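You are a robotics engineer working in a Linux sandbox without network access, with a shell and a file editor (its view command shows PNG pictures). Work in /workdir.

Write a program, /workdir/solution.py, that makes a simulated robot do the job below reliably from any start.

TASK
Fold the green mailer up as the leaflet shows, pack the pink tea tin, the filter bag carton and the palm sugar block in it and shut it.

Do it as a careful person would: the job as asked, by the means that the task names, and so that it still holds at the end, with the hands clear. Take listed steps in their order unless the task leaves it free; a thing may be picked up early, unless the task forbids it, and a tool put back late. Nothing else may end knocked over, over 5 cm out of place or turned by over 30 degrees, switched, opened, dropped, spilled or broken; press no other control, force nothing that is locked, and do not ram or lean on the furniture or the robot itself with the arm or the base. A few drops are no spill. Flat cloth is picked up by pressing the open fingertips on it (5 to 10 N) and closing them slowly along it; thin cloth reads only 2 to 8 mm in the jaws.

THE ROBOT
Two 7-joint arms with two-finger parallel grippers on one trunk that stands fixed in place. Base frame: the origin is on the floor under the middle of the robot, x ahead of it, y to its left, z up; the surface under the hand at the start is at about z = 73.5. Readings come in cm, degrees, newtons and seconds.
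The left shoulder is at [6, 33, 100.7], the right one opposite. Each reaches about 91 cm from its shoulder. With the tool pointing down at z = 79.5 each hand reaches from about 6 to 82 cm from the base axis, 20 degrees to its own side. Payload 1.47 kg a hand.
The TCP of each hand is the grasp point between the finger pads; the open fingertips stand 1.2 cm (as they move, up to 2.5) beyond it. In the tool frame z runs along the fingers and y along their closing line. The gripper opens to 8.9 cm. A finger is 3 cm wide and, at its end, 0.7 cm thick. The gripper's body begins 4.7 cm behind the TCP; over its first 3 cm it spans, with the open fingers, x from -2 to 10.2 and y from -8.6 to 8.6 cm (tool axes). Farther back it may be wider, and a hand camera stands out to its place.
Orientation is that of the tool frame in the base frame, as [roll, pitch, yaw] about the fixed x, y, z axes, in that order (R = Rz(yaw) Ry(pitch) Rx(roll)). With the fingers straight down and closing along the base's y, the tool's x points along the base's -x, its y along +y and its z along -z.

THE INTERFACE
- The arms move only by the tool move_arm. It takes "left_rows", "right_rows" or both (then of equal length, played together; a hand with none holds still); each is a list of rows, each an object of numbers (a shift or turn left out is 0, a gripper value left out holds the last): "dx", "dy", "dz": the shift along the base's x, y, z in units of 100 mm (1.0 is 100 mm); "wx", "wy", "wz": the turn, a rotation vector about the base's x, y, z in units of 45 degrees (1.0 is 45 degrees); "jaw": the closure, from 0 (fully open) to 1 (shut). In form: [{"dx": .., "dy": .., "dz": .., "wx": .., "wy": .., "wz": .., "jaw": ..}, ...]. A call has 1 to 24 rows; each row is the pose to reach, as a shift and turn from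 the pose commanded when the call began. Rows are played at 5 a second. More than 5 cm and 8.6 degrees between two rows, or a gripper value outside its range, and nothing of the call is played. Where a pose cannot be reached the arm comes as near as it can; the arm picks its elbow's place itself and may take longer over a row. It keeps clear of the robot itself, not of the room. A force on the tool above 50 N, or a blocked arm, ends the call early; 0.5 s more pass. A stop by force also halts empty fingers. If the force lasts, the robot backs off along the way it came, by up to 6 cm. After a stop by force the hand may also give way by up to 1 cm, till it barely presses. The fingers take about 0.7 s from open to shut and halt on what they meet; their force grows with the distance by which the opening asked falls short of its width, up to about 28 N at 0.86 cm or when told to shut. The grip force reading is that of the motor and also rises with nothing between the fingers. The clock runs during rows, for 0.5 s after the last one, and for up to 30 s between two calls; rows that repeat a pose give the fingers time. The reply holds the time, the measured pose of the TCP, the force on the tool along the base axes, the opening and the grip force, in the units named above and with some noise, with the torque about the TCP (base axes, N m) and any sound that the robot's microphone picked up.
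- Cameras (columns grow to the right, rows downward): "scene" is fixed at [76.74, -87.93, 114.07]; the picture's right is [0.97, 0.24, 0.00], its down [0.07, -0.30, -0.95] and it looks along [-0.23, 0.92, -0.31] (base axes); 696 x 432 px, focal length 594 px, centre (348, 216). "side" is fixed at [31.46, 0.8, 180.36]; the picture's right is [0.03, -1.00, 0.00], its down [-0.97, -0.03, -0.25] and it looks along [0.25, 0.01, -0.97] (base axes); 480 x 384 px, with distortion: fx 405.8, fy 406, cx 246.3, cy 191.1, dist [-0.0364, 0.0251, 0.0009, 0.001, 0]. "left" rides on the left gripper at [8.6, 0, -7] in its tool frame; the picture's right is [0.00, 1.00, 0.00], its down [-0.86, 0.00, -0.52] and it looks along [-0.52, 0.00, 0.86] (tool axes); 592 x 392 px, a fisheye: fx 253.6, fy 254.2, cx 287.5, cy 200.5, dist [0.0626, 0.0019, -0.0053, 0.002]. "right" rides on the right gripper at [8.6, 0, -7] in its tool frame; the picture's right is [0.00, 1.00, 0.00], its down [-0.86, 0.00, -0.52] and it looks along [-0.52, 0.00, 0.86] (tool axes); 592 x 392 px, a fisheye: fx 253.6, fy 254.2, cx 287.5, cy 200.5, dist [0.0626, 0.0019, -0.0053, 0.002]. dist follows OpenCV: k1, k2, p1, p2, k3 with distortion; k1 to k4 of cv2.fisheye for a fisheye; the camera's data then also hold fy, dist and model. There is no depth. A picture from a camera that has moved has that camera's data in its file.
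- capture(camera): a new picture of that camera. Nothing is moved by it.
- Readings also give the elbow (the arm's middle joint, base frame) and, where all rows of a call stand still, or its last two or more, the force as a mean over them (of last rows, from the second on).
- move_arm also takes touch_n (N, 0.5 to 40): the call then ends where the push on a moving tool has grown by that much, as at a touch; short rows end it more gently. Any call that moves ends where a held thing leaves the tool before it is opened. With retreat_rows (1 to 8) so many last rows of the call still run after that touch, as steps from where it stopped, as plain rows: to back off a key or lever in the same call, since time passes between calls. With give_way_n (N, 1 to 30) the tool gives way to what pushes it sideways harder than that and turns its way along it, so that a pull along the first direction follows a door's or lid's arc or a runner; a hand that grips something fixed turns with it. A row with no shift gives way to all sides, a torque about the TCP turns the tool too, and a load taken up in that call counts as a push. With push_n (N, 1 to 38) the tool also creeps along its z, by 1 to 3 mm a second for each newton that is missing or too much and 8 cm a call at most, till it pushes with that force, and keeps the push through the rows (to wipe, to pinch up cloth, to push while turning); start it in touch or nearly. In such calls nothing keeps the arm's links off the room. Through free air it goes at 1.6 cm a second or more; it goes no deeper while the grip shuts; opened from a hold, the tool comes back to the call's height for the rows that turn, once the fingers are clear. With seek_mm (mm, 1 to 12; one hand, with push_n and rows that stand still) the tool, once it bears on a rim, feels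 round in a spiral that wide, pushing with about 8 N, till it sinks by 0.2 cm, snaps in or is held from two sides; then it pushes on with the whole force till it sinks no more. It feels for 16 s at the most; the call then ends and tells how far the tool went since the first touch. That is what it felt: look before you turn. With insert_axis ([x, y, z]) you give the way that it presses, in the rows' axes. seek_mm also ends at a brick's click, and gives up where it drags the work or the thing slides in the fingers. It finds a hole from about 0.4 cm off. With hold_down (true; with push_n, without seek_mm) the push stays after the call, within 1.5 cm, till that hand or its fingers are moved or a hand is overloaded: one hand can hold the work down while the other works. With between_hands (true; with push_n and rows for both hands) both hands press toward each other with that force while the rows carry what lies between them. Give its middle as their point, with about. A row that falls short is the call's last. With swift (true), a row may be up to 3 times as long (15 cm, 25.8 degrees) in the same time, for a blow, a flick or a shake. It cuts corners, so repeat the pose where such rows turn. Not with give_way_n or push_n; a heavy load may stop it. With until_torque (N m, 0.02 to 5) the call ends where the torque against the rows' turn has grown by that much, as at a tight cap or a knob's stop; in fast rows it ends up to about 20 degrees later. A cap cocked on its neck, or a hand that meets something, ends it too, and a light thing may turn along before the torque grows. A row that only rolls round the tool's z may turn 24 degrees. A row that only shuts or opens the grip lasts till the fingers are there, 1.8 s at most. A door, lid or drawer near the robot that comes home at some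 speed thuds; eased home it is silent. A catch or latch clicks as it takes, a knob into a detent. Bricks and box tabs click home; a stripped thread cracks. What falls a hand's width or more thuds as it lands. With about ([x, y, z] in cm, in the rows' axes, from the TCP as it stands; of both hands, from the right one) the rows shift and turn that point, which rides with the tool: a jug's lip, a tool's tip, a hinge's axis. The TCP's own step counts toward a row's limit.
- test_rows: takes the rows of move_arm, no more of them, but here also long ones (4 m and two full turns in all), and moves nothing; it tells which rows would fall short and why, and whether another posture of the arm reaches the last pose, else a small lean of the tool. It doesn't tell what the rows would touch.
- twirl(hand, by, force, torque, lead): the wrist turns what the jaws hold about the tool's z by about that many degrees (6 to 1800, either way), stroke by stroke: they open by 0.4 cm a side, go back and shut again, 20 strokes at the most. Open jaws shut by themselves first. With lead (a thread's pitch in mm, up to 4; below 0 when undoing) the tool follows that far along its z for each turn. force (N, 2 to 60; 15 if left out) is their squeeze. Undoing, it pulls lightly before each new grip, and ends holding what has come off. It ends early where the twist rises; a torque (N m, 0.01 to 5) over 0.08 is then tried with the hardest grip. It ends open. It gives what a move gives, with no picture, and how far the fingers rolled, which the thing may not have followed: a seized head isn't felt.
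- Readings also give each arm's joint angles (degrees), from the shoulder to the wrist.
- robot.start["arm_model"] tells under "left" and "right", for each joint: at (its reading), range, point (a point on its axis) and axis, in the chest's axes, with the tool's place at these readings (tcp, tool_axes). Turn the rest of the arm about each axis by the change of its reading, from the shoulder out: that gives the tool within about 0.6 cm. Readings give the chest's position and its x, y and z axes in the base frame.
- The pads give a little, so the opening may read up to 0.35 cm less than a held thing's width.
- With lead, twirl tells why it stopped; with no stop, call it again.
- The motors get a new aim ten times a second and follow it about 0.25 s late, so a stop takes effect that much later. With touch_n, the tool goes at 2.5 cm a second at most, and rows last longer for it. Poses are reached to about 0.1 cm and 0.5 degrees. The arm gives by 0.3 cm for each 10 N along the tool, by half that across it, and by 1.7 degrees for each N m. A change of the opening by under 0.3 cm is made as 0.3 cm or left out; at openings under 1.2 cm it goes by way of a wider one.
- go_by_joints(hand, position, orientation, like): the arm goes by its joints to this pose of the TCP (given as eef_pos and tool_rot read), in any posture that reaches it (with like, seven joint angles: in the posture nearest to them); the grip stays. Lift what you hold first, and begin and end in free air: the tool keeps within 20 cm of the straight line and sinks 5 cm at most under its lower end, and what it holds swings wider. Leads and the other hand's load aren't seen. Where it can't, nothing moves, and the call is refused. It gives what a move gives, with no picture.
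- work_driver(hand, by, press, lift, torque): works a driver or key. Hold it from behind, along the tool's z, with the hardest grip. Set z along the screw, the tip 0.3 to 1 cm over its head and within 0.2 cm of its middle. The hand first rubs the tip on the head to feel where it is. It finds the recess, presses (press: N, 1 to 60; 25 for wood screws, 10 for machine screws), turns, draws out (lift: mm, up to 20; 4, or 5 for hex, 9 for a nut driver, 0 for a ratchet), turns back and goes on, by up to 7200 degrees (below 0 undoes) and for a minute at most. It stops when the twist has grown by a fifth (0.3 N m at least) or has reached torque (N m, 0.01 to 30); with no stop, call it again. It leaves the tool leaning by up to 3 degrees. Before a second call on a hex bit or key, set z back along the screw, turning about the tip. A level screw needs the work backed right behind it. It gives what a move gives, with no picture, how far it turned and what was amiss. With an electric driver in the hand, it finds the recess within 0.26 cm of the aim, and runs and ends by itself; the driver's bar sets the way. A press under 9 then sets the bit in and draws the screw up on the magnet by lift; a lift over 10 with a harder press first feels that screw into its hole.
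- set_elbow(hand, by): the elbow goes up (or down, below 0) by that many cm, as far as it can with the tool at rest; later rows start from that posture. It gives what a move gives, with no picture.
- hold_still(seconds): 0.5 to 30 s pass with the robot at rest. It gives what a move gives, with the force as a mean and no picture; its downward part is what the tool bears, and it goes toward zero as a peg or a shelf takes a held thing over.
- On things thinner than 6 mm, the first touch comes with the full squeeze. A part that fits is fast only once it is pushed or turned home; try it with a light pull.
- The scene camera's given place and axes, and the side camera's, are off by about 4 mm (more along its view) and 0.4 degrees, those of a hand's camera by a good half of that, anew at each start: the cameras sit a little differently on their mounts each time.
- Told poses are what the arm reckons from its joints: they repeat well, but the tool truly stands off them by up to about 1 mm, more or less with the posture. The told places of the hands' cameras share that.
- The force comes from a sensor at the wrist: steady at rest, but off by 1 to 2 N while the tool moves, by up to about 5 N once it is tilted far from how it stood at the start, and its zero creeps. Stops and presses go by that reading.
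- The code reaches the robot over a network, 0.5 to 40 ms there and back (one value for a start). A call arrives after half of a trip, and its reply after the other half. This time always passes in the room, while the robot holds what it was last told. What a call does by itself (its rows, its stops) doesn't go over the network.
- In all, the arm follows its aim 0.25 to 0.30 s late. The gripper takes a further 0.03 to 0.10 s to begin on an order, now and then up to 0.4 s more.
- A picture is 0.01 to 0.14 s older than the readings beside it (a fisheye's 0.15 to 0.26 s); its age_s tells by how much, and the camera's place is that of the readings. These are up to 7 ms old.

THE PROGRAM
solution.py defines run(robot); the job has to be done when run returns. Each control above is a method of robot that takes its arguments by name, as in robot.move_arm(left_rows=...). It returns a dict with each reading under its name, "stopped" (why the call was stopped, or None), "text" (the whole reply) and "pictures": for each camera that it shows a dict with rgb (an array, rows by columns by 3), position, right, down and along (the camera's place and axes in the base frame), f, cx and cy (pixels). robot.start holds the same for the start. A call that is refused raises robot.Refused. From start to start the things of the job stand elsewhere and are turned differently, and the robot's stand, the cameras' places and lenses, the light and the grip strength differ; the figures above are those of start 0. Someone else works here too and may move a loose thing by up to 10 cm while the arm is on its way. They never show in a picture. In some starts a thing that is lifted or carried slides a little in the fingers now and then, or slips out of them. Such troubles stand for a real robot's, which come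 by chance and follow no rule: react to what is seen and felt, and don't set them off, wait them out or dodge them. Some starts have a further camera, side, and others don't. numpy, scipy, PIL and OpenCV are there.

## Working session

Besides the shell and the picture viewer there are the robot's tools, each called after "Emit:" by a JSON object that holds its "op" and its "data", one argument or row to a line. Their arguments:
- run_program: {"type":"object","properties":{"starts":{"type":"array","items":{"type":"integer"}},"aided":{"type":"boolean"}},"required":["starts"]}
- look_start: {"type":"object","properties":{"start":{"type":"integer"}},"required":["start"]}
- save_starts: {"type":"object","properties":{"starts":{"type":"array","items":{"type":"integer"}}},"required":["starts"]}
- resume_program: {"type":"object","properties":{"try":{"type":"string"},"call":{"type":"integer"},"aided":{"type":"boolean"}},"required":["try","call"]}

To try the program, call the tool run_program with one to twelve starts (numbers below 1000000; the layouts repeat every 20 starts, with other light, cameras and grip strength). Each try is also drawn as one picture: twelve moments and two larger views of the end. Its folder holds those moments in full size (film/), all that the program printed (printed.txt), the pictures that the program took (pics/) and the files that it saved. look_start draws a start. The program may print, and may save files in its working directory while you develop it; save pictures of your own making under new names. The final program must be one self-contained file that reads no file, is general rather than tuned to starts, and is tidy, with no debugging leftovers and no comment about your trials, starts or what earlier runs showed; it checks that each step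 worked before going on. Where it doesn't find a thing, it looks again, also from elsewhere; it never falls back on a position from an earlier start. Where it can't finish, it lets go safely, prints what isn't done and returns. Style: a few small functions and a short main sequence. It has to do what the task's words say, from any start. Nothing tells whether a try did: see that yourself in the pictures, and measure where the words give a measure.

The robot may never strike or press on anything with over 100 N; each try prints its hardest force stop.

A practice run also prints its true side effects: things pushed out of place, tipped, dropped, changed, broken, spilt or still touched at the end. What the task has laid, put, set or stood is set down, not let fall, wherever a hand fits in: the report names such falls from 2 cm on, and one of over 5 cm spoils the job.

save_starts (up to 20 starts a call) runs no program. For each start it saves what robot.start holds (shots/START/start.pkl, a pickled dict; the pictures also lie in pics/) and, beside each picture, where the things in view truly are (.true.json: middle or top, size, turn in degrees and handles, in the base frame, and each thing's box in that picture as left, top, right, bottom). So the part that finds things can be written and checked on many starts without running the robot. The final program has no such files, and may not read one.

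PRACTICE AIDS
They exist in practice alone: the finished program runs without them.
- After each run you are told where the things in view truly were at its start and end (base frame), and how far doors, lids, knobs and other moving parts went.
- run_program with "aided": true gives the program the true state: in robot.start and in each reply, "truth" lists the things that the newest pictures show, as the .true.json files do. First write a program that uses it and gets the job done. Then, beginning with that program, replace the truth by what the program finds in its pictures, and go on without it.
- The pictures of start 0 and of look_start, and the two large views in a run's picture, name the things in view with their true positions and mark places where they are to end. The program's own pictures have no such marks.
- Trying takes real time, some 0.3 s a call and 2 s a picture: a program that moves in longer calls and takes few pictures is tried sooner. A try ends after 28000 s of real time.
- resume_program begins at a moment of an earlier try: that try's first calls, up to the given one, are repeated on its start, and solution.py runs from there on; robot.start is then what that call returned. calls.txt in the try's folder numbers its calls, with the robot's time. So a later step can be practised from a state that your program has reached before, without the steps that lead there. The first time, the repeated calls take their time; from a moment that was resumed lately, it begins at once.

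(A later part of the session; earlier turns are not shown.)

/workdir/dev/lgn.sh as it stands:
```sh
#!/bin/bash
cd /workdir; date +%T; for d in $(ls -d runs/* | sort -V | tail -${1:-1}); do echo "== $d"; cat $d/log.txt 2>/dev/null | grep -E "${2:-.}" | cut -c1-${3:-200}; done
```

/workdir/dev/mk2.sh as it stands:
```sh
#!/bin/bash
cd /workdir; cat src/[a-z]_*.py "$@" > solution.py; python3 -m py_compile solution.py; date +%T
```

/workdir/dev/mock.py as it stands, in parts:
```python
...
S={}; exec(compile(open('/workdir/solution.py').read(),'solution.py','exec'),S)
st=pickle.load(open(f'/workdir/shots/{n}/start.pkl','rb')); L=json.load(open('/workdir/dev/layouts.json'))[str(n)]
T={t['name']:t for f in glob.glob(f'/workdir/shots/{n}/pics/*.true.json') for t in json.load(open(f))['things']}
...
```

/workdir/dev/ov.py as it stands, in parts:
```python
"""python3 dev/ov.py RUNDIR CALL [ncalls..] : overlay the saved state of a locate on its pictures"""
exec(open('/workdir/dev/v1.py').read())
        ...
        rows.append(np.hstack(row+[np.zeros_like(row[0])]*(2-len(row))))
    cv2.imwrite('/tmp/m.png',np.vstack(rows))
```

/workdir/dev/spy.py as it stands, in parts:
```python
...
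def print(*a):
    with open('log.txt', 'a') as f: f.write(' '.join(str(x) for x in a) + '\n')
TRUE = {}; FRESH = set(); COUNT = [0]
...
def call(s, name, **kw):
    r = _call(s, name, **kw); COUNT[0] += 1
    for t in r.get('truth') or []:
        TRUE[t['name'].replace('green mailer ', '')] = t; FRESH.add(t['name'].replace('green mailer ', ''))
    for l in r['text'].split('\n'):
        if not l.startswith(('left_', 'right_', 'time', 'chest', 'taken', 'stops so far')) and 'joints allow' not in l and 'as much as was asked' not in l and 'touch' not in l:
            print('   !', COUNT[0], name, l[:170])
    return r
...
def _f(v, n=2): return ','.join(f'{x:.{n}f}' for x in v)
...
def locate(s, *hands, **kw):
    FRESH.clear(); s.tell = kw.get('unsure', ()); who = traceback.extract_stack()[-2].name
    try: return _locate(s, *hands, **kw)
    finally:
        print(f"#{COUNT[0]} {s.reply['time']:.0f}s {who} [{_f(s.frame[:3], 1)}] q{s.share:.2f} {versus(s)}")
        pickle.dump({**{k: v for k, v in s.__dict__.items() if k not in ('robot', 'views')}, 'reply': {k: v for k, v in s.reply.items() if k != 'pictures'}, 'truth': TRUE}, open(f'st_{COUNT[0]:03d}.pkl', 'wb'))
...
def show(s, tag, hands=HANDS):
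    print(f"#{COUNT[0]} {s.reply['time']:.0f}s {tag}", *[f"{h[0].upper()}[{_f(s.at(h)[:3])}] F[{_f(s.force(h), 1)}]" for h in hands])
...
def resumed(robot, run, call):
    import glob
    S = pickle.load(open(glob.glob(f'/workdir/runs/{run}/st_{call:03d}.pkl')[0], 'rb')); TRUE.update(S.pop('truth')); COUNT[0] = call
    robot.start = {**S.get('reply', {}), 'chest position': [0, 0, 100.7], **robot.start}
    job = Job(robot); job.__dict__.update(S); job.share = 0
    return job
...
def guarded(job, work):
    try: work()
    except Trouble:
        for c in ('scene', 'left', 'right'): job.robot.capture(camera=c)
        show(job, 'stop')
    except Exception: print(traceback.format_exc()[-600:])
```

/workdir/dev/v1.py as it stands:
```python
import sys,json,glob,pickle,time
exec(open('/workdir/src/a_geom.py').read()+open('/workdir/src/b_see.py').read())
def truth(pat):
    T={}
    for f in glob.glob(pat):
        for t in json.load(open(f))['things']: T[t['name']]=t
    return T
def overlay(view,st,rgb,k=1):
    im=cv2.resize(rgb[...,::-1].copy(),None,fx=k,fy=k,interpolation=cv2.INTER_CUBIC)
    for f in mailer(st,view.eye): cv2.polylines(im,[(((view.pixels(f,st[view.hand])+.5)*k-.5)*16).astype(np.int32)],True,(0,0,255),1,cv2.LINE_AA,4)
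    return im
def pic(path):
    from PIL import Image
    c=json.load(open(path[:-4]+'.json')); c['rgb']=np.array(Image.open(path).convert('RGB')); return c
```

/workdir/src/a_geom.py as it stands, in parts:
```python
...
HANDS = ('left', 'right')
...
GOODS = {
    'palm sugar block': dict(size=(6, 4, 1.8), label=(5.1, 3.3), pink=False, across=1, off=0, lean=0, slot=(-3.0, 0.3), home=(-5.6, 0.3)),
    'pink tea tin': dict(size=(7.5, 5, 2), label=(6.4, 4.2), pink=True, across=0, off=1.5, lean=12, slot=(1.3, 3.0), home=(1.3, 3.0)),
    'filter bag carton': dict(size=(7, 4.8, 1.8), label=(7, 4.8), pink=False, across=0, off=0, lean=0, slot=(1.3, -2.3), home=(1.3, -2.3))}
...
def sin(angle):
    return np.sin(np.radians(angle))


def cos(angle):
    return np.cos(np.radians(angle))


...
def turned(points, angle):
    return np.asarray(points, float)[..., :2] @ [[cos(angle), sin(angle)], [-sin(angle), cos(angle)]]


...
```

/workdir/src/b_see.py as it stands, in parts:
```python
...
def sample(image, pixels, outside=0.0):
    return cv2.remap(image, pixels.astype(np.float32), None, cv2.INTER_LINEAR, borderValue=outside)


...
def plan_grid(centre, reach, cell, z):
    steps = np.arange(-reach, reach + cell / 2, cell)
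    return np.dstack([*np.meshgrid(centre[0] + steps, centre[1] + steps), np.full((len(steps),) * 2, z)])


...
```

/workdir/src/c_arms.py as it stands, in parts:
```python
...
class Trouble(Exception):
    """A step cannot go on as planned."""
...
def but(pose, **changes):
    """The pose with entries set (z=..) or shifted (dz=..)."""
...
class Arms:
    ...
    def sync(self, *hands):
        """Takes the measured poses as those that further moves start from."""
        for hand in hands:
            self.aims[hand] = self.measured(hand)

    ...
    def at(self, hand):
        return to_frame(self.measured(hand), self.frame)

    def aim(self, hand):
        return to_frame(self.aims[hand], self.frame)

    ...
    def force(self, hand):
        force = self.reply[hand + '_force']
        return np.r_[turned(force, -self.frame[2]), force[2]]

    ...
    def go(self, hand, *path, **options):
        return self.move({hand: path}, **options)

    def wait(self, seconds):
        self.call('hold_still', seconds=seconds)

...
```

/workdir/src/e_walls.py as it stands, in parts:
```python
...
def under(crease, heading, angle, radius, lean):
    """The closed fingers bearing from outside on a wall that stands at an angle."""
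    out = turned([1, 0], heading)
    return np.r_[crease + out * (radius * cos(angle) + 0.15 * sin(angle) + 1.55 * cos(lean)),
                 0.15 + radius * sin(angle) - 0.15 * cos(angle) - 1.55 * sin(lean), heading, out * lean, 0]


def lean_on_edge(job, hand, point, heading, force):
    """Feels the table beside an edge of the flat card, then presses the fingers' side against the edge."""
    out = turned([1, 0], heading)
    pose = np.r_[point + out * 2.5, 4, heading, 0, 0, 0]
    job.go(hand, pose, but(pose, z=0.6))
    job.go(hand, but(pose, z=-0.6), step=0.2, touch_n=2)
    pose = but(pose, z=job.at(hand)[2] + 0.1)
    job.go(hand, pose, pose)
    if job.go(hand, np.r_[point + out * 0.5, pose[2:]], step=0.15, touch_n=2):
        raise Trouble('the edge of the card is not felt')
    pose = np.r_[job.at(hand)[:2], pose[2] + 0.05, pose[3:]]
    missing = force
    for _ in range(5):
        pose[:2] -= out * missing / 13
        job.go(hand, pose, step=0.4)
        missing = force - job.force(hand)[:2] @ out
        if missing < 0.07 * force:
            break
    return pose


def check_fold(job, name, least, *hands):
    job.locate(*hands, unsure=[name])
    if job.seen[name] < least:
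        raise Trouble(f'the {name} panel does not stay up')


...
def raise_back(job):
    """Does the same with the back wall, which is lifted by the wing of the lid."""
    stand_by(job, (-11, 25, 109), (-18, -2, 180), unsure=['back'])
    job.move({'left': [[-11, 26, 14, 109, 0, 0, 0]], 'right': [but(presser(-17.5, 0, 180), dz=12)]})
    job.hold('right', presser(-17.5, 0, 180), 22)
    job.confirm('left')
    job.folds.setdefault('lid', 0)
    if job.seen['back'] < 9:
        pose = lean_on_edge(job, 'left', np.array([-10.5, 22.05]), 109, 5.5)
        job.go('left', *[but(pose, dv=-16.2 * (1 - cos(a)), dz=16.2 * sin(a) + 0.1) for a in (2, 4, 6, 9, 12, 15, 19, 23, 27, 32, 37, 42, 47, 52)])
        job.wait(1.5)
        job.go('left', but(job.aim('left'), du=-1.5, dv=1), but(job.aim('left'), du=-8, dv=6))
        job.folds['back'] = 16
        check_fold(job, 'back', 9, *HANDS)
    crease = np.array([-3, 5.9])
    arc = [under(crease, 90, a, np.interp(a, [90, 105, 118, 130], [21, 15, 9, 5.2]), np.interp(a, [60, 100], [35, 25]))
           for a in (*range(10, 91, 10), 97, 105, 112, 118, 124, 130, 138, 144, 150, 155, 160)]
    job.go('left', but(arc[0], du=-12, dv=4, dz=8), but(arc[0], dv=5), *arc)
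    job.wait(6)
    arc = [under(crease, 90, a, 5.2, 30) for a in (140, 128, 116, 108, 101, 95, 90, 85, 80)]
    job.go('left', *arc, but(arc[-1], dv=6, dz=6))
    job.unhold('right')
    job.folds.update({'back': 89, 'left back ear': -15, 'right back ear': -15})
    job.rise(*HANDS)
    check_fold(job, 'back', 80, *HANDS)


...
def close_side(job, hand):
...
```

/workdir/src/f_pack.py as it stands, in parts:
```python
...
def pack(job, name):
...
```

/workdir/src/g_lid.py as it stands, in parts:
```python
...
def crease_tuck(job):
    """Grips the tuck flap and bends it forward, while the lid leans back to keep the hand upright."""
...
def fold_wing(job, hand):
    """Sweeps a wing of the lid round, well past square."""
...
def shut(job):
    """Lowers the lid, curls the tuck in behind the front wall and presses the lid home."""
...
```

```bash
cd /workdir && dev/lgn.sh 1
```

```text
17:19:39
== runs/049_start17
#97 168s trial [53.9,10.1,-0.0] q0.92 err[0.14,0.06 -0.0] LFE=-15/-20.6
[-10.5   22.05] N6 dz0.1 lean0: z0.17 F-0.0,7.3,0.3 | 5.4,-0.1 b5.8 l4.8 w2.9 | 4.4,-0.1 b9.6 l7.8 w3.8 | 0.7,-0.3 b0.0 l-0.2 w0.9
#109 178s trial [54.0,10.0,-0.3] q0.94 err[0.06,0.05 -0.3] LFE=-15/-20.6
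[-10.5   22.05] N6 dz0 lean0: z0.00 F-0.9,6.8,0.3 | 7.6,0.0 b5.5 l5.0 w3.2 | 7.3,0.6 b9.0 l8.4 w4.7 | 6.3,0.3 b13.9 l12.5 w6.0
#121 188s trial [54.0,9.8,-0.7] q0.93 err[0.10,0.01 0.3] LFE=-15/-20.6
[-10.5   22.05] N6 dz-0.07 lean0: z0.00 F-1.2,1.7,3.0 | 0.3,-0.2 b-0.2 l0.2 w0.4 | 0.7,0.1 b-0.2 l0.2 w0.4 | 0.7,-0.3 b-0.2 l0.2 w0.4
#133 197s trial [54.0,9.8,-0.7] q0.92 err[0.07,-0.04 0.3] LFE=-15/-20.6
[-10.5   22.05] N8.5 dz0.1 lean0: z0.08 F-0.8,8.4,-0.2 | 7.7,0.3 b5.4 l5.2 w3.5 | 7.3,0.4 b9.0 l8.6 w5.0 | 5.9,0.2 b13.5 l13.0 w6.3
#145 207s trial [54.1,9.8,-0.9] q0.91 err[0.13,0.13 0.1] LFE=-15/-20.6
[-10.5   22.05] N8.5 dz0 lean0: z0.01 F-0.7,1.7,2.5 | 0.8,-0.3 b0.1 l-0.4 w0.4 | 0.5,-0.1 b0.1 l-0.4 w0.4 | 0.5,0.1 b0.1 l-0.4 w0.4
#157 217s trial [54.1,9.8,-0.9] q0.90 err[0.07,0.09 0.1] LFE=-15/-20.5
[-10.5   22.05] N6 dz0 lean12: z0.03 F-0.5,1.9,2.0 | 0.5,-0.6 b0.1 l-0.3 w0.4 | 0.5,-0.7 b0.1 l-0.3 w0.4 | 0.5,-0.5 b0.1 l-0.3 w0.4
#169 228s trial [54.1,9.9,-0.7] q0.93 err[0.10,0.12 0.3] LFE=-15/-20.5
[-10.5   22.05] N6 dz0 lean-12: z0.00 F-0.0,1.1,0.8 | 0.8,0.0 b0.1 l-0.3 w0.4 | 0.6,0.2 b0.1 l-0.3 w0.4 | 0.7,0.0 b0.1 l-0.3 w0.4
#181 237s trial [54.1,9.8,-0.5] q0.90 err[0.14,0.03 0.5] LFE=-15/-20.5
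[-10.5   22.05] N4 dz0 lean0: z0.04 F-0.0,1.1,0.0 | 1.0,-0.2 b0.1 l-0.3 w0.4 | 0.7,0.0 b0.1 l-0.3 w0.3 | 0.7,-0.1 b0.1 l-0.3 w0.3
#193 247s trial [54.2,9.8,-0.8] q0.92 err[0.21,0.04 0.2] LFE=-15/-20.5
[-9.6  22.35] N6 dz0 lean0: z0.03 F-0.4,7.0,0.0 | 6.5,-0.2 b5.8 l4.6 w2.3 | 6.7,0.0 b9.4 l8.3 w2.7 | 6.0,0.6 b14.7 l12.5 w3.6
#205 258s trial [54.2,9.9,-1.1] q0.93 err[0.22,0.16 -0.1] LFE=-15/-20.5
[-4.5 29.3] N6 dz0 lean0: z0.03 F-0.5,0.5,0.1 | 0.9,0.0 b-0.2 l0.4 w0.8 | 0.6,-0.2 b-0.2 l0.4 w0.8 | 0.8,-0.1 b-0.2 l0.4 w0.8
```

```bash
cd /workdir && cat > dev/sub.py <<'E'
def sub(f,a,b):
    f='/workdir/'+f; s=open(f).read(); assert s.count(a)==1,(f,a,s.count(a)); open(f,'w').write(s.replace(a,b))
def between(f,a,b,new):
    f='/workdir/'+f; s=open(f).read(); i=s.index(a); j=s.index(b,i+1) if b else len(s); open(f,'w').write(s[:i]+new+s[j:])
A,B,C,D,E,F,G,H=['src/'+n+'.py' for n in 'a_geom b_see c_arms d_cage e_walls f_pack g_lid h_main'.split()]
E
python3 - <<'E'
exec(open('/workdir/dev/sub.py').read())
between(E,"    pose = but(pose, z=job.at(hand)[2] + 0.1)","    missing = force","""    floor = job.at(hand)[2]
    job.go(hand, *[but(pose, z=floor + 0.12)] * 2)
    if job.go(hand, np.r_[point + out * 0.5, floor + 0.12, pose[3:]], step=0.15, touch_n=2):
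        raise Trouble('the edge of the card is not felt')
    pose = np.r_[job.at(hand)[:2] + out * 0.1, floor - 0.03, pose[3:]]
    job.go(hand, pose)
""")
sub(E,"""        pose[:2] -= out * missing / 13
        job.go(hand, pose, step=0.4)""","""        pose[:2] -= out * missing / 13
        job.go(hand, pose, pose, pose, step=0.4)""")
sub(E,"np.array([-10.5, 22.05]), 109, 5.5)","np.array([-10, 22.2]), 109, 7.5)")
E
cat > dev/f3.py <<'E'
def run(robot):
    job = resumed(robot, '047_start17', 91); job.sync(*HANDS); job.play = {}
    _e = lean_on_edge
    def e(job, h, *a):
        p = _e(job, h, *a); show(job, 'pre'); return p
    globals()['lean_on_edge'] = e
    def work():
        raise_back(job); close_side(job, 'left'); close_side(job, 'right')
        for name in GOODS: pack(job, name)
        crease_tuck(job); fold_wing(job, 'right'); fold_wing(job, 'left'); shut(job)
    guarded(job, work)
E
dev/mk2.sh dev/spy.py dev/f3.py
```

```text
17:20:09
```

Emit:
{"op": "resume_program", "data": {
  "try": "047_start17",
  "call": 89,
  "aided": true
}}

```text
start 17: the program ran to its end; ended at 186 s after 22 calls; force stops 0; side effects: mailer left inner is still touched; picture: runs/050_start17/film.png
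truly, at the start (base frame, cm): green mailer middle [57.2, 8.1, 73.6], turned -132.0 degrees; pink tea tin middle [52.8, -23.8, 75.4], turned -101.0 degrees; green mailer inside top [57.5, 7.8, 73.8], turned -132.0 degrees; filter bag carton middle [61.5, -26.1, 75.3], turned -110.0 degrees; palm sugar block middle [70.2, -28.5, 75.3], turned -102.0 degrees; green mailer front wall middle [50.5, 14.1, 73.6], turned to 0.0 degrees (shut 90.0, open 0.0); green mailer right front ear middle [42.8, 5.5, 73.6], turned to -0.0 degrees (shut 90.0, open 0.0); green mailer right outer wall middle [48.8, -1.2, 73.6], turned to -0.0 degrees (shut 90.0, open 0.0); green mailer right wall top middle [46.5, -3.8, 73.6], turned to 0.0 degrees (shut 90.0, open 0.0); green mailer left front ear middle [58.4, 22.7, 73.6], turned to -0.0 degrees (shut 90.0, open 0.0); green mailer right inner wall middle [44.2, -6.3, 73.6], turned to 0.0 degrees (shut 90.0, open 0.0); green mailer left outer wall middle [65.6, 17.4, 73.6], turned to -0.0 degrees (shut 90.0, open 0.0); green mailer back wall middle [63.9, 2.0, 73.6], turned to -0.0 degrees (shut 90.0, open 0.0); green mailer right back ear middle [56.0, -6.5, 73.6], turned to 0.0 degrees (shut 90.0, open 0.0); green mailer left wall top middle [67.9, 19.9, 73.6], turned to 0.0 degrees (shut 90.0, open 0.0); green mailer left back ear middle [71.6, 10.7, 73.6], turned to 0.0 degrees (shut 90.0, open 0.0)
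truly, at the end (base frame, cm): green mailer middle [53.9, 9.8, 73.7], turned 0.0 degrees; pink tea tin middle [52.8, -23.8, 75.4], turned -101.0 degrees; green mailer inside top [53.9, 10.2, 73.8], turned 0.0 degrees; filter bag carton middle [61.5, -26.1, 75.3], turned -110.0 degrees; palm sugar block middle [70.2, -28.5, 75.3], turned -102.0 degrees; green mailer left inner wall middle [34.5, 10.0, 73.6], turned to 0.5 degrees (shut 90.0, open 0.0); green mailer left wall top middle [37.9, 9.9, 73.6], turned to -0.5 degrees (shut 90.0, open 0.0); green mailer left outer wall middle [41.4, 9.9, 73.7], turned to -0.0 degrees (shut 90.0, open 0.0); green mailer left front ear middle [42.4, 3.0, 76.6], turned to -20.6 degrees (shut 90.0, open 0.0); green mailer left back ear middle [42.3, 18.8, 73.7], turned to 0.2 degrees (shut 90.0, open 0.0); green mailer left lid wing middle [43.5, 27.9, 73.7], turned to 0.7 degrees (shut 90.0, open 0.0); green mailer front wall middle [53.9, 3.8, 76.8], turned to 87.9 degrees (shut 90.0, open 0.0); green mailer back wall middle [54.0, 18.9, 73.7], turned to 0.2 degrees (shut 90.0, open 0.0); green mailer tuck flap middle [54.1, 36.3, 73.7], turned to -0.0 degrees (shut 90.0, open 0.0); green mailer lid middle [54.0, 27.8, 73.7], turned to -0.2 degrees (shut 90.0, open 0.0); green mailer right front ear middle [65.3, 2.8, 76.6], turned to -20.6 degrees (shut 90.0, open 0.0)
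truly, parts that move: green mailer front wall turns from 90 (shut) to 0 (open) degrees: 0 at the start, -0.2 to 150.8 on the way, 87.9 at the end; green mailer right front ear turns from 90 (shut) to 0 (open) degrees: -0 at the start, -43.8 to 0.1 on the way, -20.6 at the end; green mailer right outer wall turns from 90 (shut) to 0 (open) degrees: -0 at the start, -0.1 to 0.3 on the way, 0 at the end; green mailer right wall top turns from 90 (shut) to 0 (open) degrees: 0 at the start, 0 to 0.4 on the way, 0.4 at the end; green mailer left front ear turns from 90 (shut) to 0 (open) degrees: -0 at the start, -43.8 to -0 on the way, -20.6 at the end; green mailer right inner wall turns from 90 (shut) to 0 (open) degrees: 0 at the start, 0 to 0 on the way, -0 at the end; green mailer left outer wall turns from 90 (shut) to 0 (open) degrees: -0 at the start, -0.1 to 0.2 on the way, -0 at the end; green mailer back wall turns from 90 (shut) to 0 (open) degrees: -0 at the start, -0 to 0.2 on the way, 0.2 at the end
```

```bash
cd /workdir && dev/lgn.sh 1
```

```text
17:22:35
== runs/050_start17
#95 163s stand_by [53.9,10.0,0.2] q0.97 err[0.09,0.06 0.2] back=-0/0.0
#99 168s confirm [53.9,10.1,0.1] q0.96 err[0.14,0.07 0.1] LFE=-15/-20.6
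#105 177s pre L[-10.41,23.76,0.02] F[-1.2,7.4,2.5] R[-17.52,-0.01,0.91] F[-2.8,-6.0,21.2]
#110 185s check_fold [54.1,9.9,-0.1] q0.94 err[0.16,0.14 -0.1] back=1/0.2 LFE=-15/-20.6 RFE=-15/-20.6
   TROUBLE 110 the back panel does not stay up ['guarded', 'work', 'raise_back', 'check_fold']
#110 185s stop L[-18.59,23.19,12.81] F[0.2,0.3,0.4] R[-17.58,0.10,0.90] F[-3.1,-6.3,23.0]
```

```bash
cd /workdir && cat > dev/f3.py <<'E'
def run(robot):
    job = resumed(robot, '047_start17', 95); job.sync(*HANDS); h = 'left'
    def trial(point, heading, force, groups, gain=0):
        job.go(h, np.r_[point + turned([4.5, 0], heading), 8, heading, 0, 0, 0]); job.locate('left')
        pose = lean_on_edge(job, h, point, heading, force); o = f"{point} N{force}: z{job.at(h)[2]:.2f} F{_f(job.force(h), 1)}"
        L = point[1] - 5.9
        def arc(a):
            R = L - gain * min(a / 23, 1)
            return but(pose, dv=R * cos(a) - L, dz=R * sin(a))
        for A in groups:
            job.go(h, *map(arc, A)); F = job.force(h); job.call('capture', camera='left'); o += f" | {A[-1]}: {F[1]:.1f},{F[2]:.1f} b{TRUE['back wall']['now']} l{TRUE['lid']['now']} w{TRUE['left lid wing']['now']}"
        print(o)
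        job.go(h, but(job.aim(h), dv=3, du=-2), but(job.aim(h), dv=8, du=-5))
    def work():
        W = np.array([-10, 22.2])
        trial(W, 109, 7.5, ((2, 4, 6, 9, 12, 15, 19, 23),))
        trial(W, 109, 7.5, ((0.5, 1, 2, 4, 6, 9, 12, 15, 19, 23),))
        trial(W, 109, 7.5, ((1, 2, 4, 6, 9), (12, 15, 19, 23), (27, 32), (37, 42), (47, 52)))
    guarded(job, work)
E
dev/mk2.sh dev/spy.py dev/f3.py
```

```text
17:23:03
```

Emit:
{"op": "resume_program", "data": {
  "try": "047_start17",
  "call": 94,
  "aided": true
}}

```text
start 17: the program ran to its end; ended at 209 s after 41 calls; force stops 0; side effects: mailer left inner is still touched; picture: runs/051_start17/film.png
truly, at the start (base frame, cm): green mailer middle [57.2, 8.1, 73.6], turned -132.0 degrees; pink tea tin middle [52.8, -23.8, 75.4], turned -101.0 degrees; green mailer inside top [57.5, 7.8, 73.8], turned -132.0 degrees; filter bag carton middle [61.5, -26.1, 75.3], turned -110.0 degrees; palm sugar block middle [70.2, -28.5, 75.3], turned -102.0 degrees; green mailer front wall middle [50.5, 14.1, 73.6], turned to 0.0 degrees (shut 90.0, open 0.0); green mailer right front ear middle [42.8, 5.5, 73.6], turned to -0.0 degrees (shut 90.0, open 0.0); green mailer right outer wall middle [48.8, -1.2, 73.6], turned to -0.0 degrees (shut 90.0, open 0.0); green mailer right wall top middle [46.5, -3.8, 73.6], turned to 0.0 degrees (shut 90.0, open 0.0); green mailer left front ear middle [58.4, 22.7, 73.6], turned to -0.0 degrees (shut 90.0, open 0.0); green mailer right inner wall middle [44.2, -6.3, 73.6], turned to 0.0 degrees (shut 90.0, open 0.0); green mailer left outer wall middle [65.6, 17.4, 73.6], turned to -0.0 degrees (shut 90.0, open 0.0); green mailer back wall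 middle [63.9, 2.0, 73.6], turned to -0.0 degrees (shut 90.0, open 0.0); green mailer right back ear middle [56.0, -6.5, 73.6], turned to 0.0 degrees (shut 90.0, open 0.0); green mailer left wall top middle [67.9, 19.9, 73.6], turned to 0.0 degrees (shut 90.0, open 0.0); green mailer left back ear middle [71.6, 10.7, 73.6], turned to 0.0 degrees (shut 90.0, open 0.0)
truly, at the end (base frame, cm): green mailer middle [54.0, 9.6, 73.7], turned -1.0 degrees; pink tea tin middle [52.8, -23.8, 75.4], turned -101.0 degrees; green mailer inside top [54.0, 10.0, 73.8], turned -1.0 degrees; filter bag carton middle [61.5, -26.1, 75.3], turned -110.0 degrees; palm sugar block middle [70.2, -28.5, 75.3], turned -102.0 degrees; green mailer left inner wall middle [34.6, 10.0, 73.6], turned to 0.6 degrees (shut 90.0, open 0.0); green mailer left wall top middle [38.0, 9.9, 73.6], turned to -0.6 degrees (shut 90.0, open 0.0); green mailer left outer wall middle [41.5, 9.9, 73.7], turned to -0.0 degrees (shut 90.0, open 0.0); green mailer left front ear middle [42.4, 2.9, 76.6], turned to -20.6 degrees (shut 90.0, open 0.0); green mailer left back ear middle [42.5, 18.7, 74.2], turned to 0.3 degrees (shut 90.0, open 0.0); green mailer left lid wing middle [43.8, 27.6, 75.9], turned to 0.7 degrees (shut 90.0, open 0.0); green mailer front wall middle [53.9, 3.6, 76.8], turned to 87.9 degrees (shut 90.0, open 0.0); green mailer tuck flap middle [54.5, 35.7, 77.5], turned to -0.1 degrees (shut 90.0, open 0.0); green mailer back wall middle [54.2, 18.6, 74.2], turned to 9.7 degrees (shut 90.0, open 0.0); green mailer lid middle [54.3, 27.4, 75.8], turned to 1.6 degrees (shut 90.0, open 0.0); green mailer right lid wing middle [64.9, 27.2, 75.9], turned to 0.1 degrees (shut 90.0, open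 0.0)
truly, parts that move: green mailer front wall turns from 90 (shut) to 0 (open) degrees: 0 at the start, 0 to 88 on the way, 87.9 at the end; green mailer right front ear turns from 90 (shut) to 0 (open) degrees: -0 at the start, -0 to -0 on the way, -0 at the end; green mailer right outer wall turns from 90 (shut) to 0 (open) degrees: -0 at the start, -0 to -0 on the way, -0 at the end; green mailer right wall top turns from 90 (shut) to 0 (open) degrees: 0 at the start, 0 to 0 on the way, 0 at the end; green mailer left front ear turns from 90 (shut) to 0 (open) degrees: -0 at the start, -20.6 to -0 on the way, -20.6 at the end; green mailer right inner wall turns from 90 (shut) to 0 (open) degrees: 0 at the start, 0 to 0 on the way, 0 at the end; green mailer left outer wall turns from 90 (shut) to 0 (open) degrees: -0 at the start, -0 to -0 on the way, -0 at the end; green mailer back wall turns from 90 (shut) to 0 (open) degrees: -0 at the start, -0.1 to 40.1 on the way, 9.7 at the end
```

```bash
cd /workdir && dev/lgn.sh 1 . 300
```

```text
17:24:11
== runs/051_start17
#97 167s trial [54.0,10.1,0.1] q0.94 err[0.15,0.11 0.1] LFE=-15/-20.6
[-10.   22.2] N7.5: z-0.01 F-1.9,7.4,2.9 | 23: 6.3,0.4 b13.7 l12.5 w4.8
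#108 180s trial [54.0,9.9,-0.5] q0.94 err[0.15,0.09 -0.5] LFE=-15/-20.6
[-10.   22.2] N7.5: z0.02 F-2.1,8.1,3.3 | 23: 7.5,0.8 b13.4 l13.2 w5.9
#119 194s trial [54.1,9.8,-0.7] q0.94 err[0.21,0.00 0.3] LFE=-15/-20.6
[-10.   22.2] N7.5: z0.01 F-0.5,8.3,0.5 | 9: 8.6,0.3 b5.2 l4.8 w3.5 | 23: 7.3,0.5 b14.2 l13.0 w5.4 | 32: 6.8,1.7 b21.2 l15.6 w6.4 | 42: 5.8,2.2 b30.5 l17.1 w6.6 | 52: 6.2,4.0 b40.1 l17.9 w6.6
```

```bash
cd /workdir && python3 - <<'E'
exec(open('/workdir/dev/sub.py').read())
between(E,"    if job.seen['back'] < 9:","    job.go('left', but(arc[0], du=-12","""    if job.seen['back'] < 8:
        pose = lean_on_edge(job, 'left', np.array([-10, 22.2]), 109, 7.5)
        for angles in ((0.5, 1, 2, 4, 6, 9), (12, 15, 19, 23), (27, 32, 37, 42), (47, 52, 58)):
            job.go('left', *[but(pose, dv=-16.3 * (1 - cos(a)), dz=16.3 * sin(a)) for a in angles])
        job.wait(2.5)
        job.go('left', but(job.aim('left'), du=-1.5, dv=1), but(job.aim('left'), du=-8, dv=6))
        check_fold(job, 'back', 8, *HANDS)
    crease = np.array([-3, 5.9])
    arc = [under(crease, 90, a, np.interp(a, [10, 50, 90, 105, 118, 130], [22.6, 21, 21, 15, 9, 5.2]), np.interp(a, [60, 100], [35, 25]))
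           for a in (5.5, *range(10, 91, 10), 97, 105, 112, 118, 124, 130, 138, 144, 150, 155, 160)]
""")
sub(E,"but(arc[0], du=-12, dv=4, dz=8), but(arc[0], dv=5)","but(arc[0], du=-12, dv=4, dz=9), but(arc[0], du=-4, dv=4, dz=3), but(arc[0], dv=3.5)")
E
cat > dev/f3.py <<'E'
def run(robot):
    job = resumed(robot, '047_start17', 91); job.sync(*HANDS); job.play = {}
    def work():
        raise_back(job); close_side(job, 'left'); close_side(job, 'right')
        for name in GOODS: pack(job, name)
        crease_tuck(job); fold_wing(job, 'right'); fold_wing(job, 'left'); shut(job)
    guarded(job, work)
E
dev/mk2.sh dev/spy.py dev/f3.py
```

```text
17:24:57
```

Emit:
{"op": "resume_program", "data": {
  "try": "047_start17",
  "call": 89,
  "aided": true
}}

```text
start 17: the program ran to its end; ended at 189 s after 26 calls; force stops 0; side effects: mailer left inner is still touched; picture: runs/052_start17/film.png
truly, at the start (base frame, cm): green mailer middle [57.2, 8.1, 73.6], turned -132.0 degrees; pink tea tin middle [52.8, -23.8, 75.4], turned -101.0 degrees; green mailer inside top [57.5, 7.8, 73.8], turned -132.0 degrees; filter bag carton middle [61.5, -26.1, 75.3], turned -110.0 degrees; palm sugar block middle [70.2, -28.5, 75.3], turned -102.0 degrees; green mailer front wall middle [50.5, 14.1, 73.6], turned to 0.0 degrees (shut 90.0, open 0.0); green mailer right front ear middle [42.8, 5.5, 73.6], turned to -0.0 degrees (shut 90.0, open 0.0); green mailer right outer wall middle [48.8, -1.2, 73.6], turned to -0.0 degrees (shut 90.0, open 0.0); green mailer right wall top middle [46.5, -3.8, 73.6], turned to 0.0 degrees (shut 90.0, open 0.0); green mailer left front ear middle [58.4, 22.7, 73.6], turned to -0.0 degrees (shut 90.0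, open 0.0); green mailer right inner wall middle [44.2, -6.3, 73.6], turned to 0.0 degrees (shut 90.0, open 0.0); green mailer left outer wall middle [65.6, 17.4, 73.6], turned to -0.0 degrees (shut 90.0, open 0.0); green mailer back wall middle [63.9, 2.0, 73.6], turned to -0.0 degrees (shut 90.0, open 0.0); green mailer right back ear middle [56.0, -6.5, 73.6], turned to 0.0 degrees (shut 90.0, open 0.0); green mailer left wall top middle [67.9, 19.9, 73.6], turned to 0.0 degrees (shut 90.0, open 0.0); green mailer left back ear middle [71.6, 10.7, 73.6], turned to 0.0 degrees (shut 90.0, open 0.0)
truly, at the end (base frame, cm): green mailer middle [53.9, 9.8, 73.7], turned 0.0 degrees; pink tea tin middle [52.8, -23.8, 75.4], turned -101.0 degrees; green mailer inside top [53.9, 10.2, 73.8], turned 0.0 degrees; filter bag carton middle [61.5, -26.1, 75.3], turned -110.0 degrees; palm sugar block middle [70.2, -28.5, 75.3], turned -102.0 degrees; green mailer left inner wall middle [34.5, 10.0, 73.6], turned to 0.5 degrees (shut 90.0, open 0.0); green mailer left wall top middle [37.9, 9.9, 73.6], turned to -0.6 degrees (shut 90.0, open 0.0); green mailer left outer wall middle [41.4, 9.9, 73.7], turned to -0.0 degrees (shut 90.0, open 0.0); green mailer left front ear middle [42.4, 3.0, 76.6], turned to -20.6 degrees (shut 90.0, open 0.0); green mailer left back ear middle [42.4, 18.8, 73.7], turned to 0.7 degrees (shut 90.0, open 0.0); green mailer left lid wing middle [43.5, 27.9, 73.7], turned to 0.6 degrees (shut 90.0, open 0.0); green mailer front wall middle [53.9, 3.8, 76.8], turned to 87.9 degrees (shut 90.0, open 0.0); green mailer back wall middle [54.0, 18.9, 73.7], turned to 0.0 degrees (shut 90.0, open 0.0); green mailer lid middle [54.1, 27.7, 73.7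], turned to 0.1 degrees (shut 90.0, open 0.0); green mailer tuck flap middle [54.1, 36.3, 73.7], turned to -0.4 degrees (shut 90.0, open 0.0); green mailer right front ear middle [65.3, 2.8, 76.6], turned to -20.6 degrees (shut 90.0, open 0.0)
truly, parts that move: green mailer front wall turns from 90 (shut) to 0 (open) degrees: 0 at the start, 0 to 88 on the way, 87.9 at the end; green mailer right front ear turns from 90 (shut) to 0 (open) degrees: -0 at the start, -20.6 to -0 on the way, -20.6 at the end; green mailer right outer wall turns from 90 (shut) to 0 (open) degrees: -0 at the start, -0 to -0 on the way, -0 at the end; green mailer right wall top turns from 90 (shut) to 0 (open) degrees: 0 at the start, 0 to 0 on the way, 0 at the end; green mailer left front ear turns from 90 (shut) to 0 (open) degrees: -0 at the start, -20.6 to -0 on the way, -20.6 at the end; green mailer right inner wall turns from 90 (shut) to 0 (open) degrees: 0 at the start, 0 to 0 on the way, 0 at the end; green mailer left outer wall turns from 90 (shut) to 0 (open) degrees: -0 at the start, -0 to -0 on the way, -0 at the end; green mailer back wall turns from 90 (shut) to 0 (open) degrees: -0 at the start, -0 to 14 on the way, 0 at the end
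```

```bash
cd /workdir && dev/lgn.sh 1
```

```text
17:25:45
== runs/052_start17
#95 163s stand_by [53.9,10.0,0.2] q0.97 err[0.10,0.07 0.2] back=-0/0.0
#99 168s confirm [53.9,10.1,0.1] q0.95 err[0.14,0.05 0.1] LFE=-15/-20.6
#114 188s check_fold [54.1,10.0,0.1] q0.89 err[0.17,0.24 0.1] back=1/0.0 LFE=-15/-20.6 RFE=-15/-20.6
   TROUBLE 114 the back panel does not stay up ['guarded', 'work', 'raise_back', 'check_fold']
#114 188s stop L[-18.52,21.60,13.80] F[-0.2,0.3,-0.5] R[-17.55,0.03,0.89] F[-2.1,-6.6,21.3]
```

```bash
cd /workdir && cat > dev/f3.py <<'E'
def run(robot):
    job = resumed(robot, '047_start17', 95); job.sync(*HANDS); h = 'left'
    def trial(point, heading, force, lean=0, groups=((1, 2, 4, 6, 9, 12, 15, 19, 23), (27, 32), (37,))):
        job.go(h, np.r_[point + turned([4.5, 0], heading), 8, heading, 0, 0, 0]); job.locate('left')
        pose = lean_on_edge(job, h, point, heading, force); o = f"{point} N{force} lean{lean}: F{_f(job.force(h), 1)}"
        L = point[1] - 5.9; out = turned([1, 0], heading)
        def arc(a):
            k = lean * a; p = but(pose, dv=-L * (1 - cos(a)), dz=L * sin(a))
            p[:2] += out * 1.55 * (cos(k) - 1); p[2] -= 1.55 * sin(k); p[4:6] = out * k
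            return p
        for A in groups:
            job.go(h, *map(arc, A)); F = job.force(h); job.call('capture', camera='left'); o += f" | {A[-1]}: {_f(F, 1)} b{TRUE['back wall']['now']} l{TRUE['lid']['now']} t{TRUE['tuck flap']['now']}"
        print(o)
        job.go(h, *[arc(a) for a in (30, 20, 10, 4, 1)] * (TRUE['back wall']['now'] > 5), but(arc(1), dv=3, du=-1, z=1))
    def work():
        W = np.array([-10, 22.2]); T = np.array([-4.5, 29.3])
        for a in ((T, 90, 5), (T, 90, 5), (T, 90, 7), (T, 90, 7), (T, 90, 4), (W, 109, 7, 0.7), (W, 109, 7, 0.7), (W, 109, 7, -0.7), (W, 109, 7, -0.7), (W, 109, 5), (W, 109, 5), (T, 90, 5)): trial(*a)
    guarded(job, work)
E
dev/mk2.sh dev/spy.py dev/f3.py
```

```text
17:26:41
```

Emit:
{"op": "resume_program", "data": {
  "try": "047_start17",
  "call": 94,
  "aided": true
}}

```text
start 17: the program ran to its end; ended at 368 s after 184 calls; force stops 0; side effects: mailer left inner is still touched; picture: runs/053_start17/film.png
truly, at the start (base frame, cm): green mailer middle [57.2, 8.1, 73.6], turned -132.0 degrees; pink tea tin middle [52.8, -23.8, 75.4], turned -101.0 degrees; green mailer inside top [57.5, 7.8, 73.8], turned -132.0 degrees; filter bag carton middle [61.5, -26.1, 75.3], turned -110.0 degrees; palm sugar block middle [70.2, -28.5, 75.3], turned -102.0 degrees; green mailer front wall middle [50.5, 14.1, 73.6], turned to 0.0 degrees (shut 90.0, open 0.0); green mailer right front ear middle [42.8, 5.5, 73.6], turned to -0.0 degrees (shut 90.0, open 0.0); green mailer right outer wall middle [48.8, -1.2, 73.6], turned to -0.0 degrees (shut 90.0, open 0.0); green mailer right wall top middle [46.5, -3.8, 73.6], turned to 0.0 degrees (shut 90.0, open 0.0); green mailer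 left front ear middle [58.4, 22.7, 73.6], turned to -0.0 degrees (shut 90.0, open 0.0); green mailer right inner wall middle [44.2, -6.3, 73.6], turned to 0.0 degrees (shut 90.0, open 0.0); green mailer left outer wall middle [65.6, 17.4, 73.6], turned to -0.0 degrees (shut 90.0, open 0.0); green mailer back wall middle [63.9, 2.0, 73.6], turned to -0.0 degrees (shut 90.0, open 0.0); green mailer right back ear middle [56.0, -6.5, 73.6], turned to 0.0 degrees (shut 90.0, open 0.0); green mailer left wall top middle [67.9, 19.9, 73.6], turned to 0.0 degrees (shut 90.0, open 0.0); green mailer left back ear middle [71.6, 10.7, 73.6], turned to 0.0 degrees (shut 90.0, open 0.0)
truly, at the end (base frame, cm): green mailer middle [54.2, 8.8, 73.7], turned -4.0 degrees; pink tea tin middle [52.8, -23.8, 75.4], turned -101.0 degrees; green mailer inside top [54.2, 9.2, 73.8], turned -4.0 degrees; filter bag carton middle [61.5, -26.1, 75.3], turned -110.0 degrees; palm sugar block middle [70.2, -28.5, 75.3], turned -102.0 degrees; green mailer left inner wall middle [34.8, 10.1, 73.6], turned to 0.6 degrees (shut 90.0, open 0.0); green mailer left wall top middle [38.3, 9.9, 73.6], turned to -0.6 degrees (shut 90.0, open 0.0); green mailer left outer wall middle [41.7, 9.7, 73.7], turned to -0.0 degrees (shut 90.0, open 0.0); green mailer tuck flap middle [56.0, 34.8, 77.5], turned to -0.4 degrees (shut 90.0, open 0.0); green mailer left front ear middle [42.3, 2.7, 76.6], turned to -20.4 degrees (shut 90.0, open 0.0); green mailer left back ear middle [43.2, 18.5, 74.1], turned to 0.8 degrees (shut 90.0, open 0.0); green mailer left lid wing middle [44.9, 27.3, 75.7], turned to -1.1 degrees (shut 90.0, open 0.0); green mailer lid middle [55.4, 26.5, 75.7], turned to 4.5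 degrees (shut 90.0, open 0.0); green mailer front wall middle [53.8, 2.8, 76.8], turned to 87.7 degrees (shut 90.0, open 0.0); green mailer back wall middle [54.8, 17.8, 74.1], turned to 7.8 degrees (shut 90.0, open 0.0); green mailer right lid wing middle [65.9, 25.9, 75.8], turned to 0.2 degrees (shut 90.0, open 0.0)
truly, parts that move: green mailer front wall turns from 90 (shut) to 0 (open) degrees: 0 at the start, 0 to 88 on the way, 87.7 at the end; green mailer right front ear turns from 90 (shut) to 0 (open) degrees: -0 at the start, -0 to -0 on the way, -0 at the end; green mailer right outer wall turns from 90 (shut) to 0 (open) degrees: -0 at the start, -0 to -0 on the way, -0 at the end; green mailer right wall top turns from 90 (shut) to 0 (open) degrees: 0 at the start, 0 to 0 on the way, 0 at the end; green mailer left front ear turns from 90 (shut) to 0 (open) degrees: -0 at the start, -20.6 to -0 on the way, -20.4 at the end; green mailer right inner wall turns from 90 (shut) to 0 (open) degrees: 0 at the start, 0 to 0 on the way, 0 at the end; green mailer left outer wall turns from 90 (shut) to 0 (open) degrees: -0 at the start, -4.2 to 0.5 on the way, -0 at the end; green mailer back wall turns from 90 (shut) to 0 (open) degrees: -0 at the start, -0.7 to 30.5 on the way, 7.8 at the end
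```

```bash
cd /workdir && dev/lgn.sh 1 "lean|TROUB|Err" 300
```

```text
17:30:46
== runs/053_start17
[-4.5 29.3] N5 lean0: F1.4,5.5,0.7 | 23: 1.0,4.1,0.2 b12.4 l12.7 t4.2 | 32: 0.1,0.7,0.0 b-0.7 l0.7 t0.3 | 37: 0.4,0.3,0.2 b-0.7 l0.7 t0.3
[-4.5 29.3] N5 lean0: F0.7,5.7,3.6 | 23: 1.4,4.2,0.2 b11.1 l14.7 t3.9 | 32: 0.3,4.3,1.0 b16.9 l19.0 t5.2 | 37: 0.5,2.7,0.1 b19.7 l22.3 t5.2
[-4.5 29.3] N7 lean0: F0.3,6.8,1.5 | 23: 0.1,1.9,0.1 b13.7 l15.1 t2.1 | 32: 0.1,1.8,-0.7 b18.5 l19.2 t3.4 | 37: 0.0,2.1,-0.3 b21.9 l20.8 t3.9
[-4.5 29.3] N7 lean0: F0.3,7.0,0.7 | 23: -0.2,1.3,-0.2 b14.7 l14.3 t1.9 | 32: -0.5,2.4,-0.5 b19.5 l18.3 t3.0 | 37: 0.3,1.8,-0.2 b22.4 l20.8 t3.8
[-4.5 29.3] N4 lean0: F-0.1,3.8,1.9 | 23: 0.7,2.2,0.0 b14.3 l13.8 t1.6 | 32: -1.1,2.4,0.3 b19.5 l17.8 t2.8 | 37: 0.1,2.3,-0.3 b22.3 l20.4 t3.6
[-10.   22.2] N7 lean0.7: F-0.7,6.8,0.9 | 23: -1.0,1.6,-0.6 b16.4 l12.9 t-0.2 | 32: -0.1,2.2,-1.3 b22.0 l16.7 t-0.2 | 37: -0.3,2.4,-1.7 b25.5 l17.5 t-2.8
[-10.   22.2] N7 lean0.7: F-2.3,7.7,3.5 | 23: -1.3,2.6,-0.3 b17.0 l12.3 t-1.2 | 32: -0.6,1.3,-1.7 b22.6 l15.7 t-1.2 | 37: -0.4,1.8,-1.9 b25.9 l17.2 t-2.1
[-10.   22.2] N7 lean-0.7: F-1.6,6.9,1.1 | 23: -1.6,3.0,0.2 b20.4 l15.0 t-1.4 | 32: -0.6,3.3,0.3 b25.3 l18.8 t-1.3 | 37: -1.2,3.5,0.6 b28.6 l20.0 t-1.3
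[-10.   22.2] N7 lean-0.7: F-2.8,6.9,3.3 | 23: -2.8,3.0,0.9 b21.9 l14.3 t-1.2 | 32: -1.8,3.5,0.6 b27.0 l18.1 t-1.2 | 37: -0.2,3.3,0.8 b30.5 l19.2 t-1.2
[-10.   22.2] N5 lean0: F-1.9,5.2,3.2 | 23: -0.2,1.1,-0.1 b20.0 l11.7 t-1.1 | 32: -1.4,2.5,0.0 b25.4 l14.6 t-1.1 | 37: -0.1,2.2,-0.2 b28.9 l16.6 t-1.1
[-10.   22.2] N5 lean0: F-1.2,5.5,2.4 | 23: -0.6,1.2,-0.5 b19.8 l11.3 t-1.1 | 32: -0.6,2.1,-0.4 b25.4 l14.4 t-1.1 | 37: -0.6,1.5,-1.1 b29.0 l16.3 t-1.1
[-4.5 29.3] N5 lean0: F1.1,6.1,1.4 | 23: -0.7,1.2,-0.4 b18.9 l11.9 t0.9 | 32: -0.7,2.3,0.3 b23.5 l15.5 t2.0 | 37: 0.2,1.3,-0.2 b26.9 l17.0 t2.5
```

```bash
cd /workdir && cat > /tmp/t.py <<'E'
__name__='x'; exec(open('/workdir/dev/ov.py').read())
out=[]
for n in range(20):
    c=pickle.load(open(f'/workdir/shots/{n}/start.pkl','rb'))['pictures']['scene']
    g=plan_grid((60,30),80,0.8,73.5); r=(g-np.array(c['position']))@np.array([c['right'],c['down'],c['along']]).T
    im=sample(c['rgb'][...,::-1].copy(),np.dstack([c['cx']+c['f']*r[...,0]/r[...,2],c['cy']+c['f']*r[...,1]/r[...,2]]))[:,30:170].copy()
    for y in (0,50,70,90): cv2.line(im,(0,int((y+50)/.8)),(140,int((y+50)/.8)),(0,255,255))
    cv2.putText(im,str(n),(2,12),0,.4,(255,255,255)); out.append(im)
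cv2.imwrite('/tmp/m.png',np.vstack([np.hstack(out[:10]),np.hstack(out[10:])]))
E
python3 /tmp/t.py
```

```text
(no output)
```

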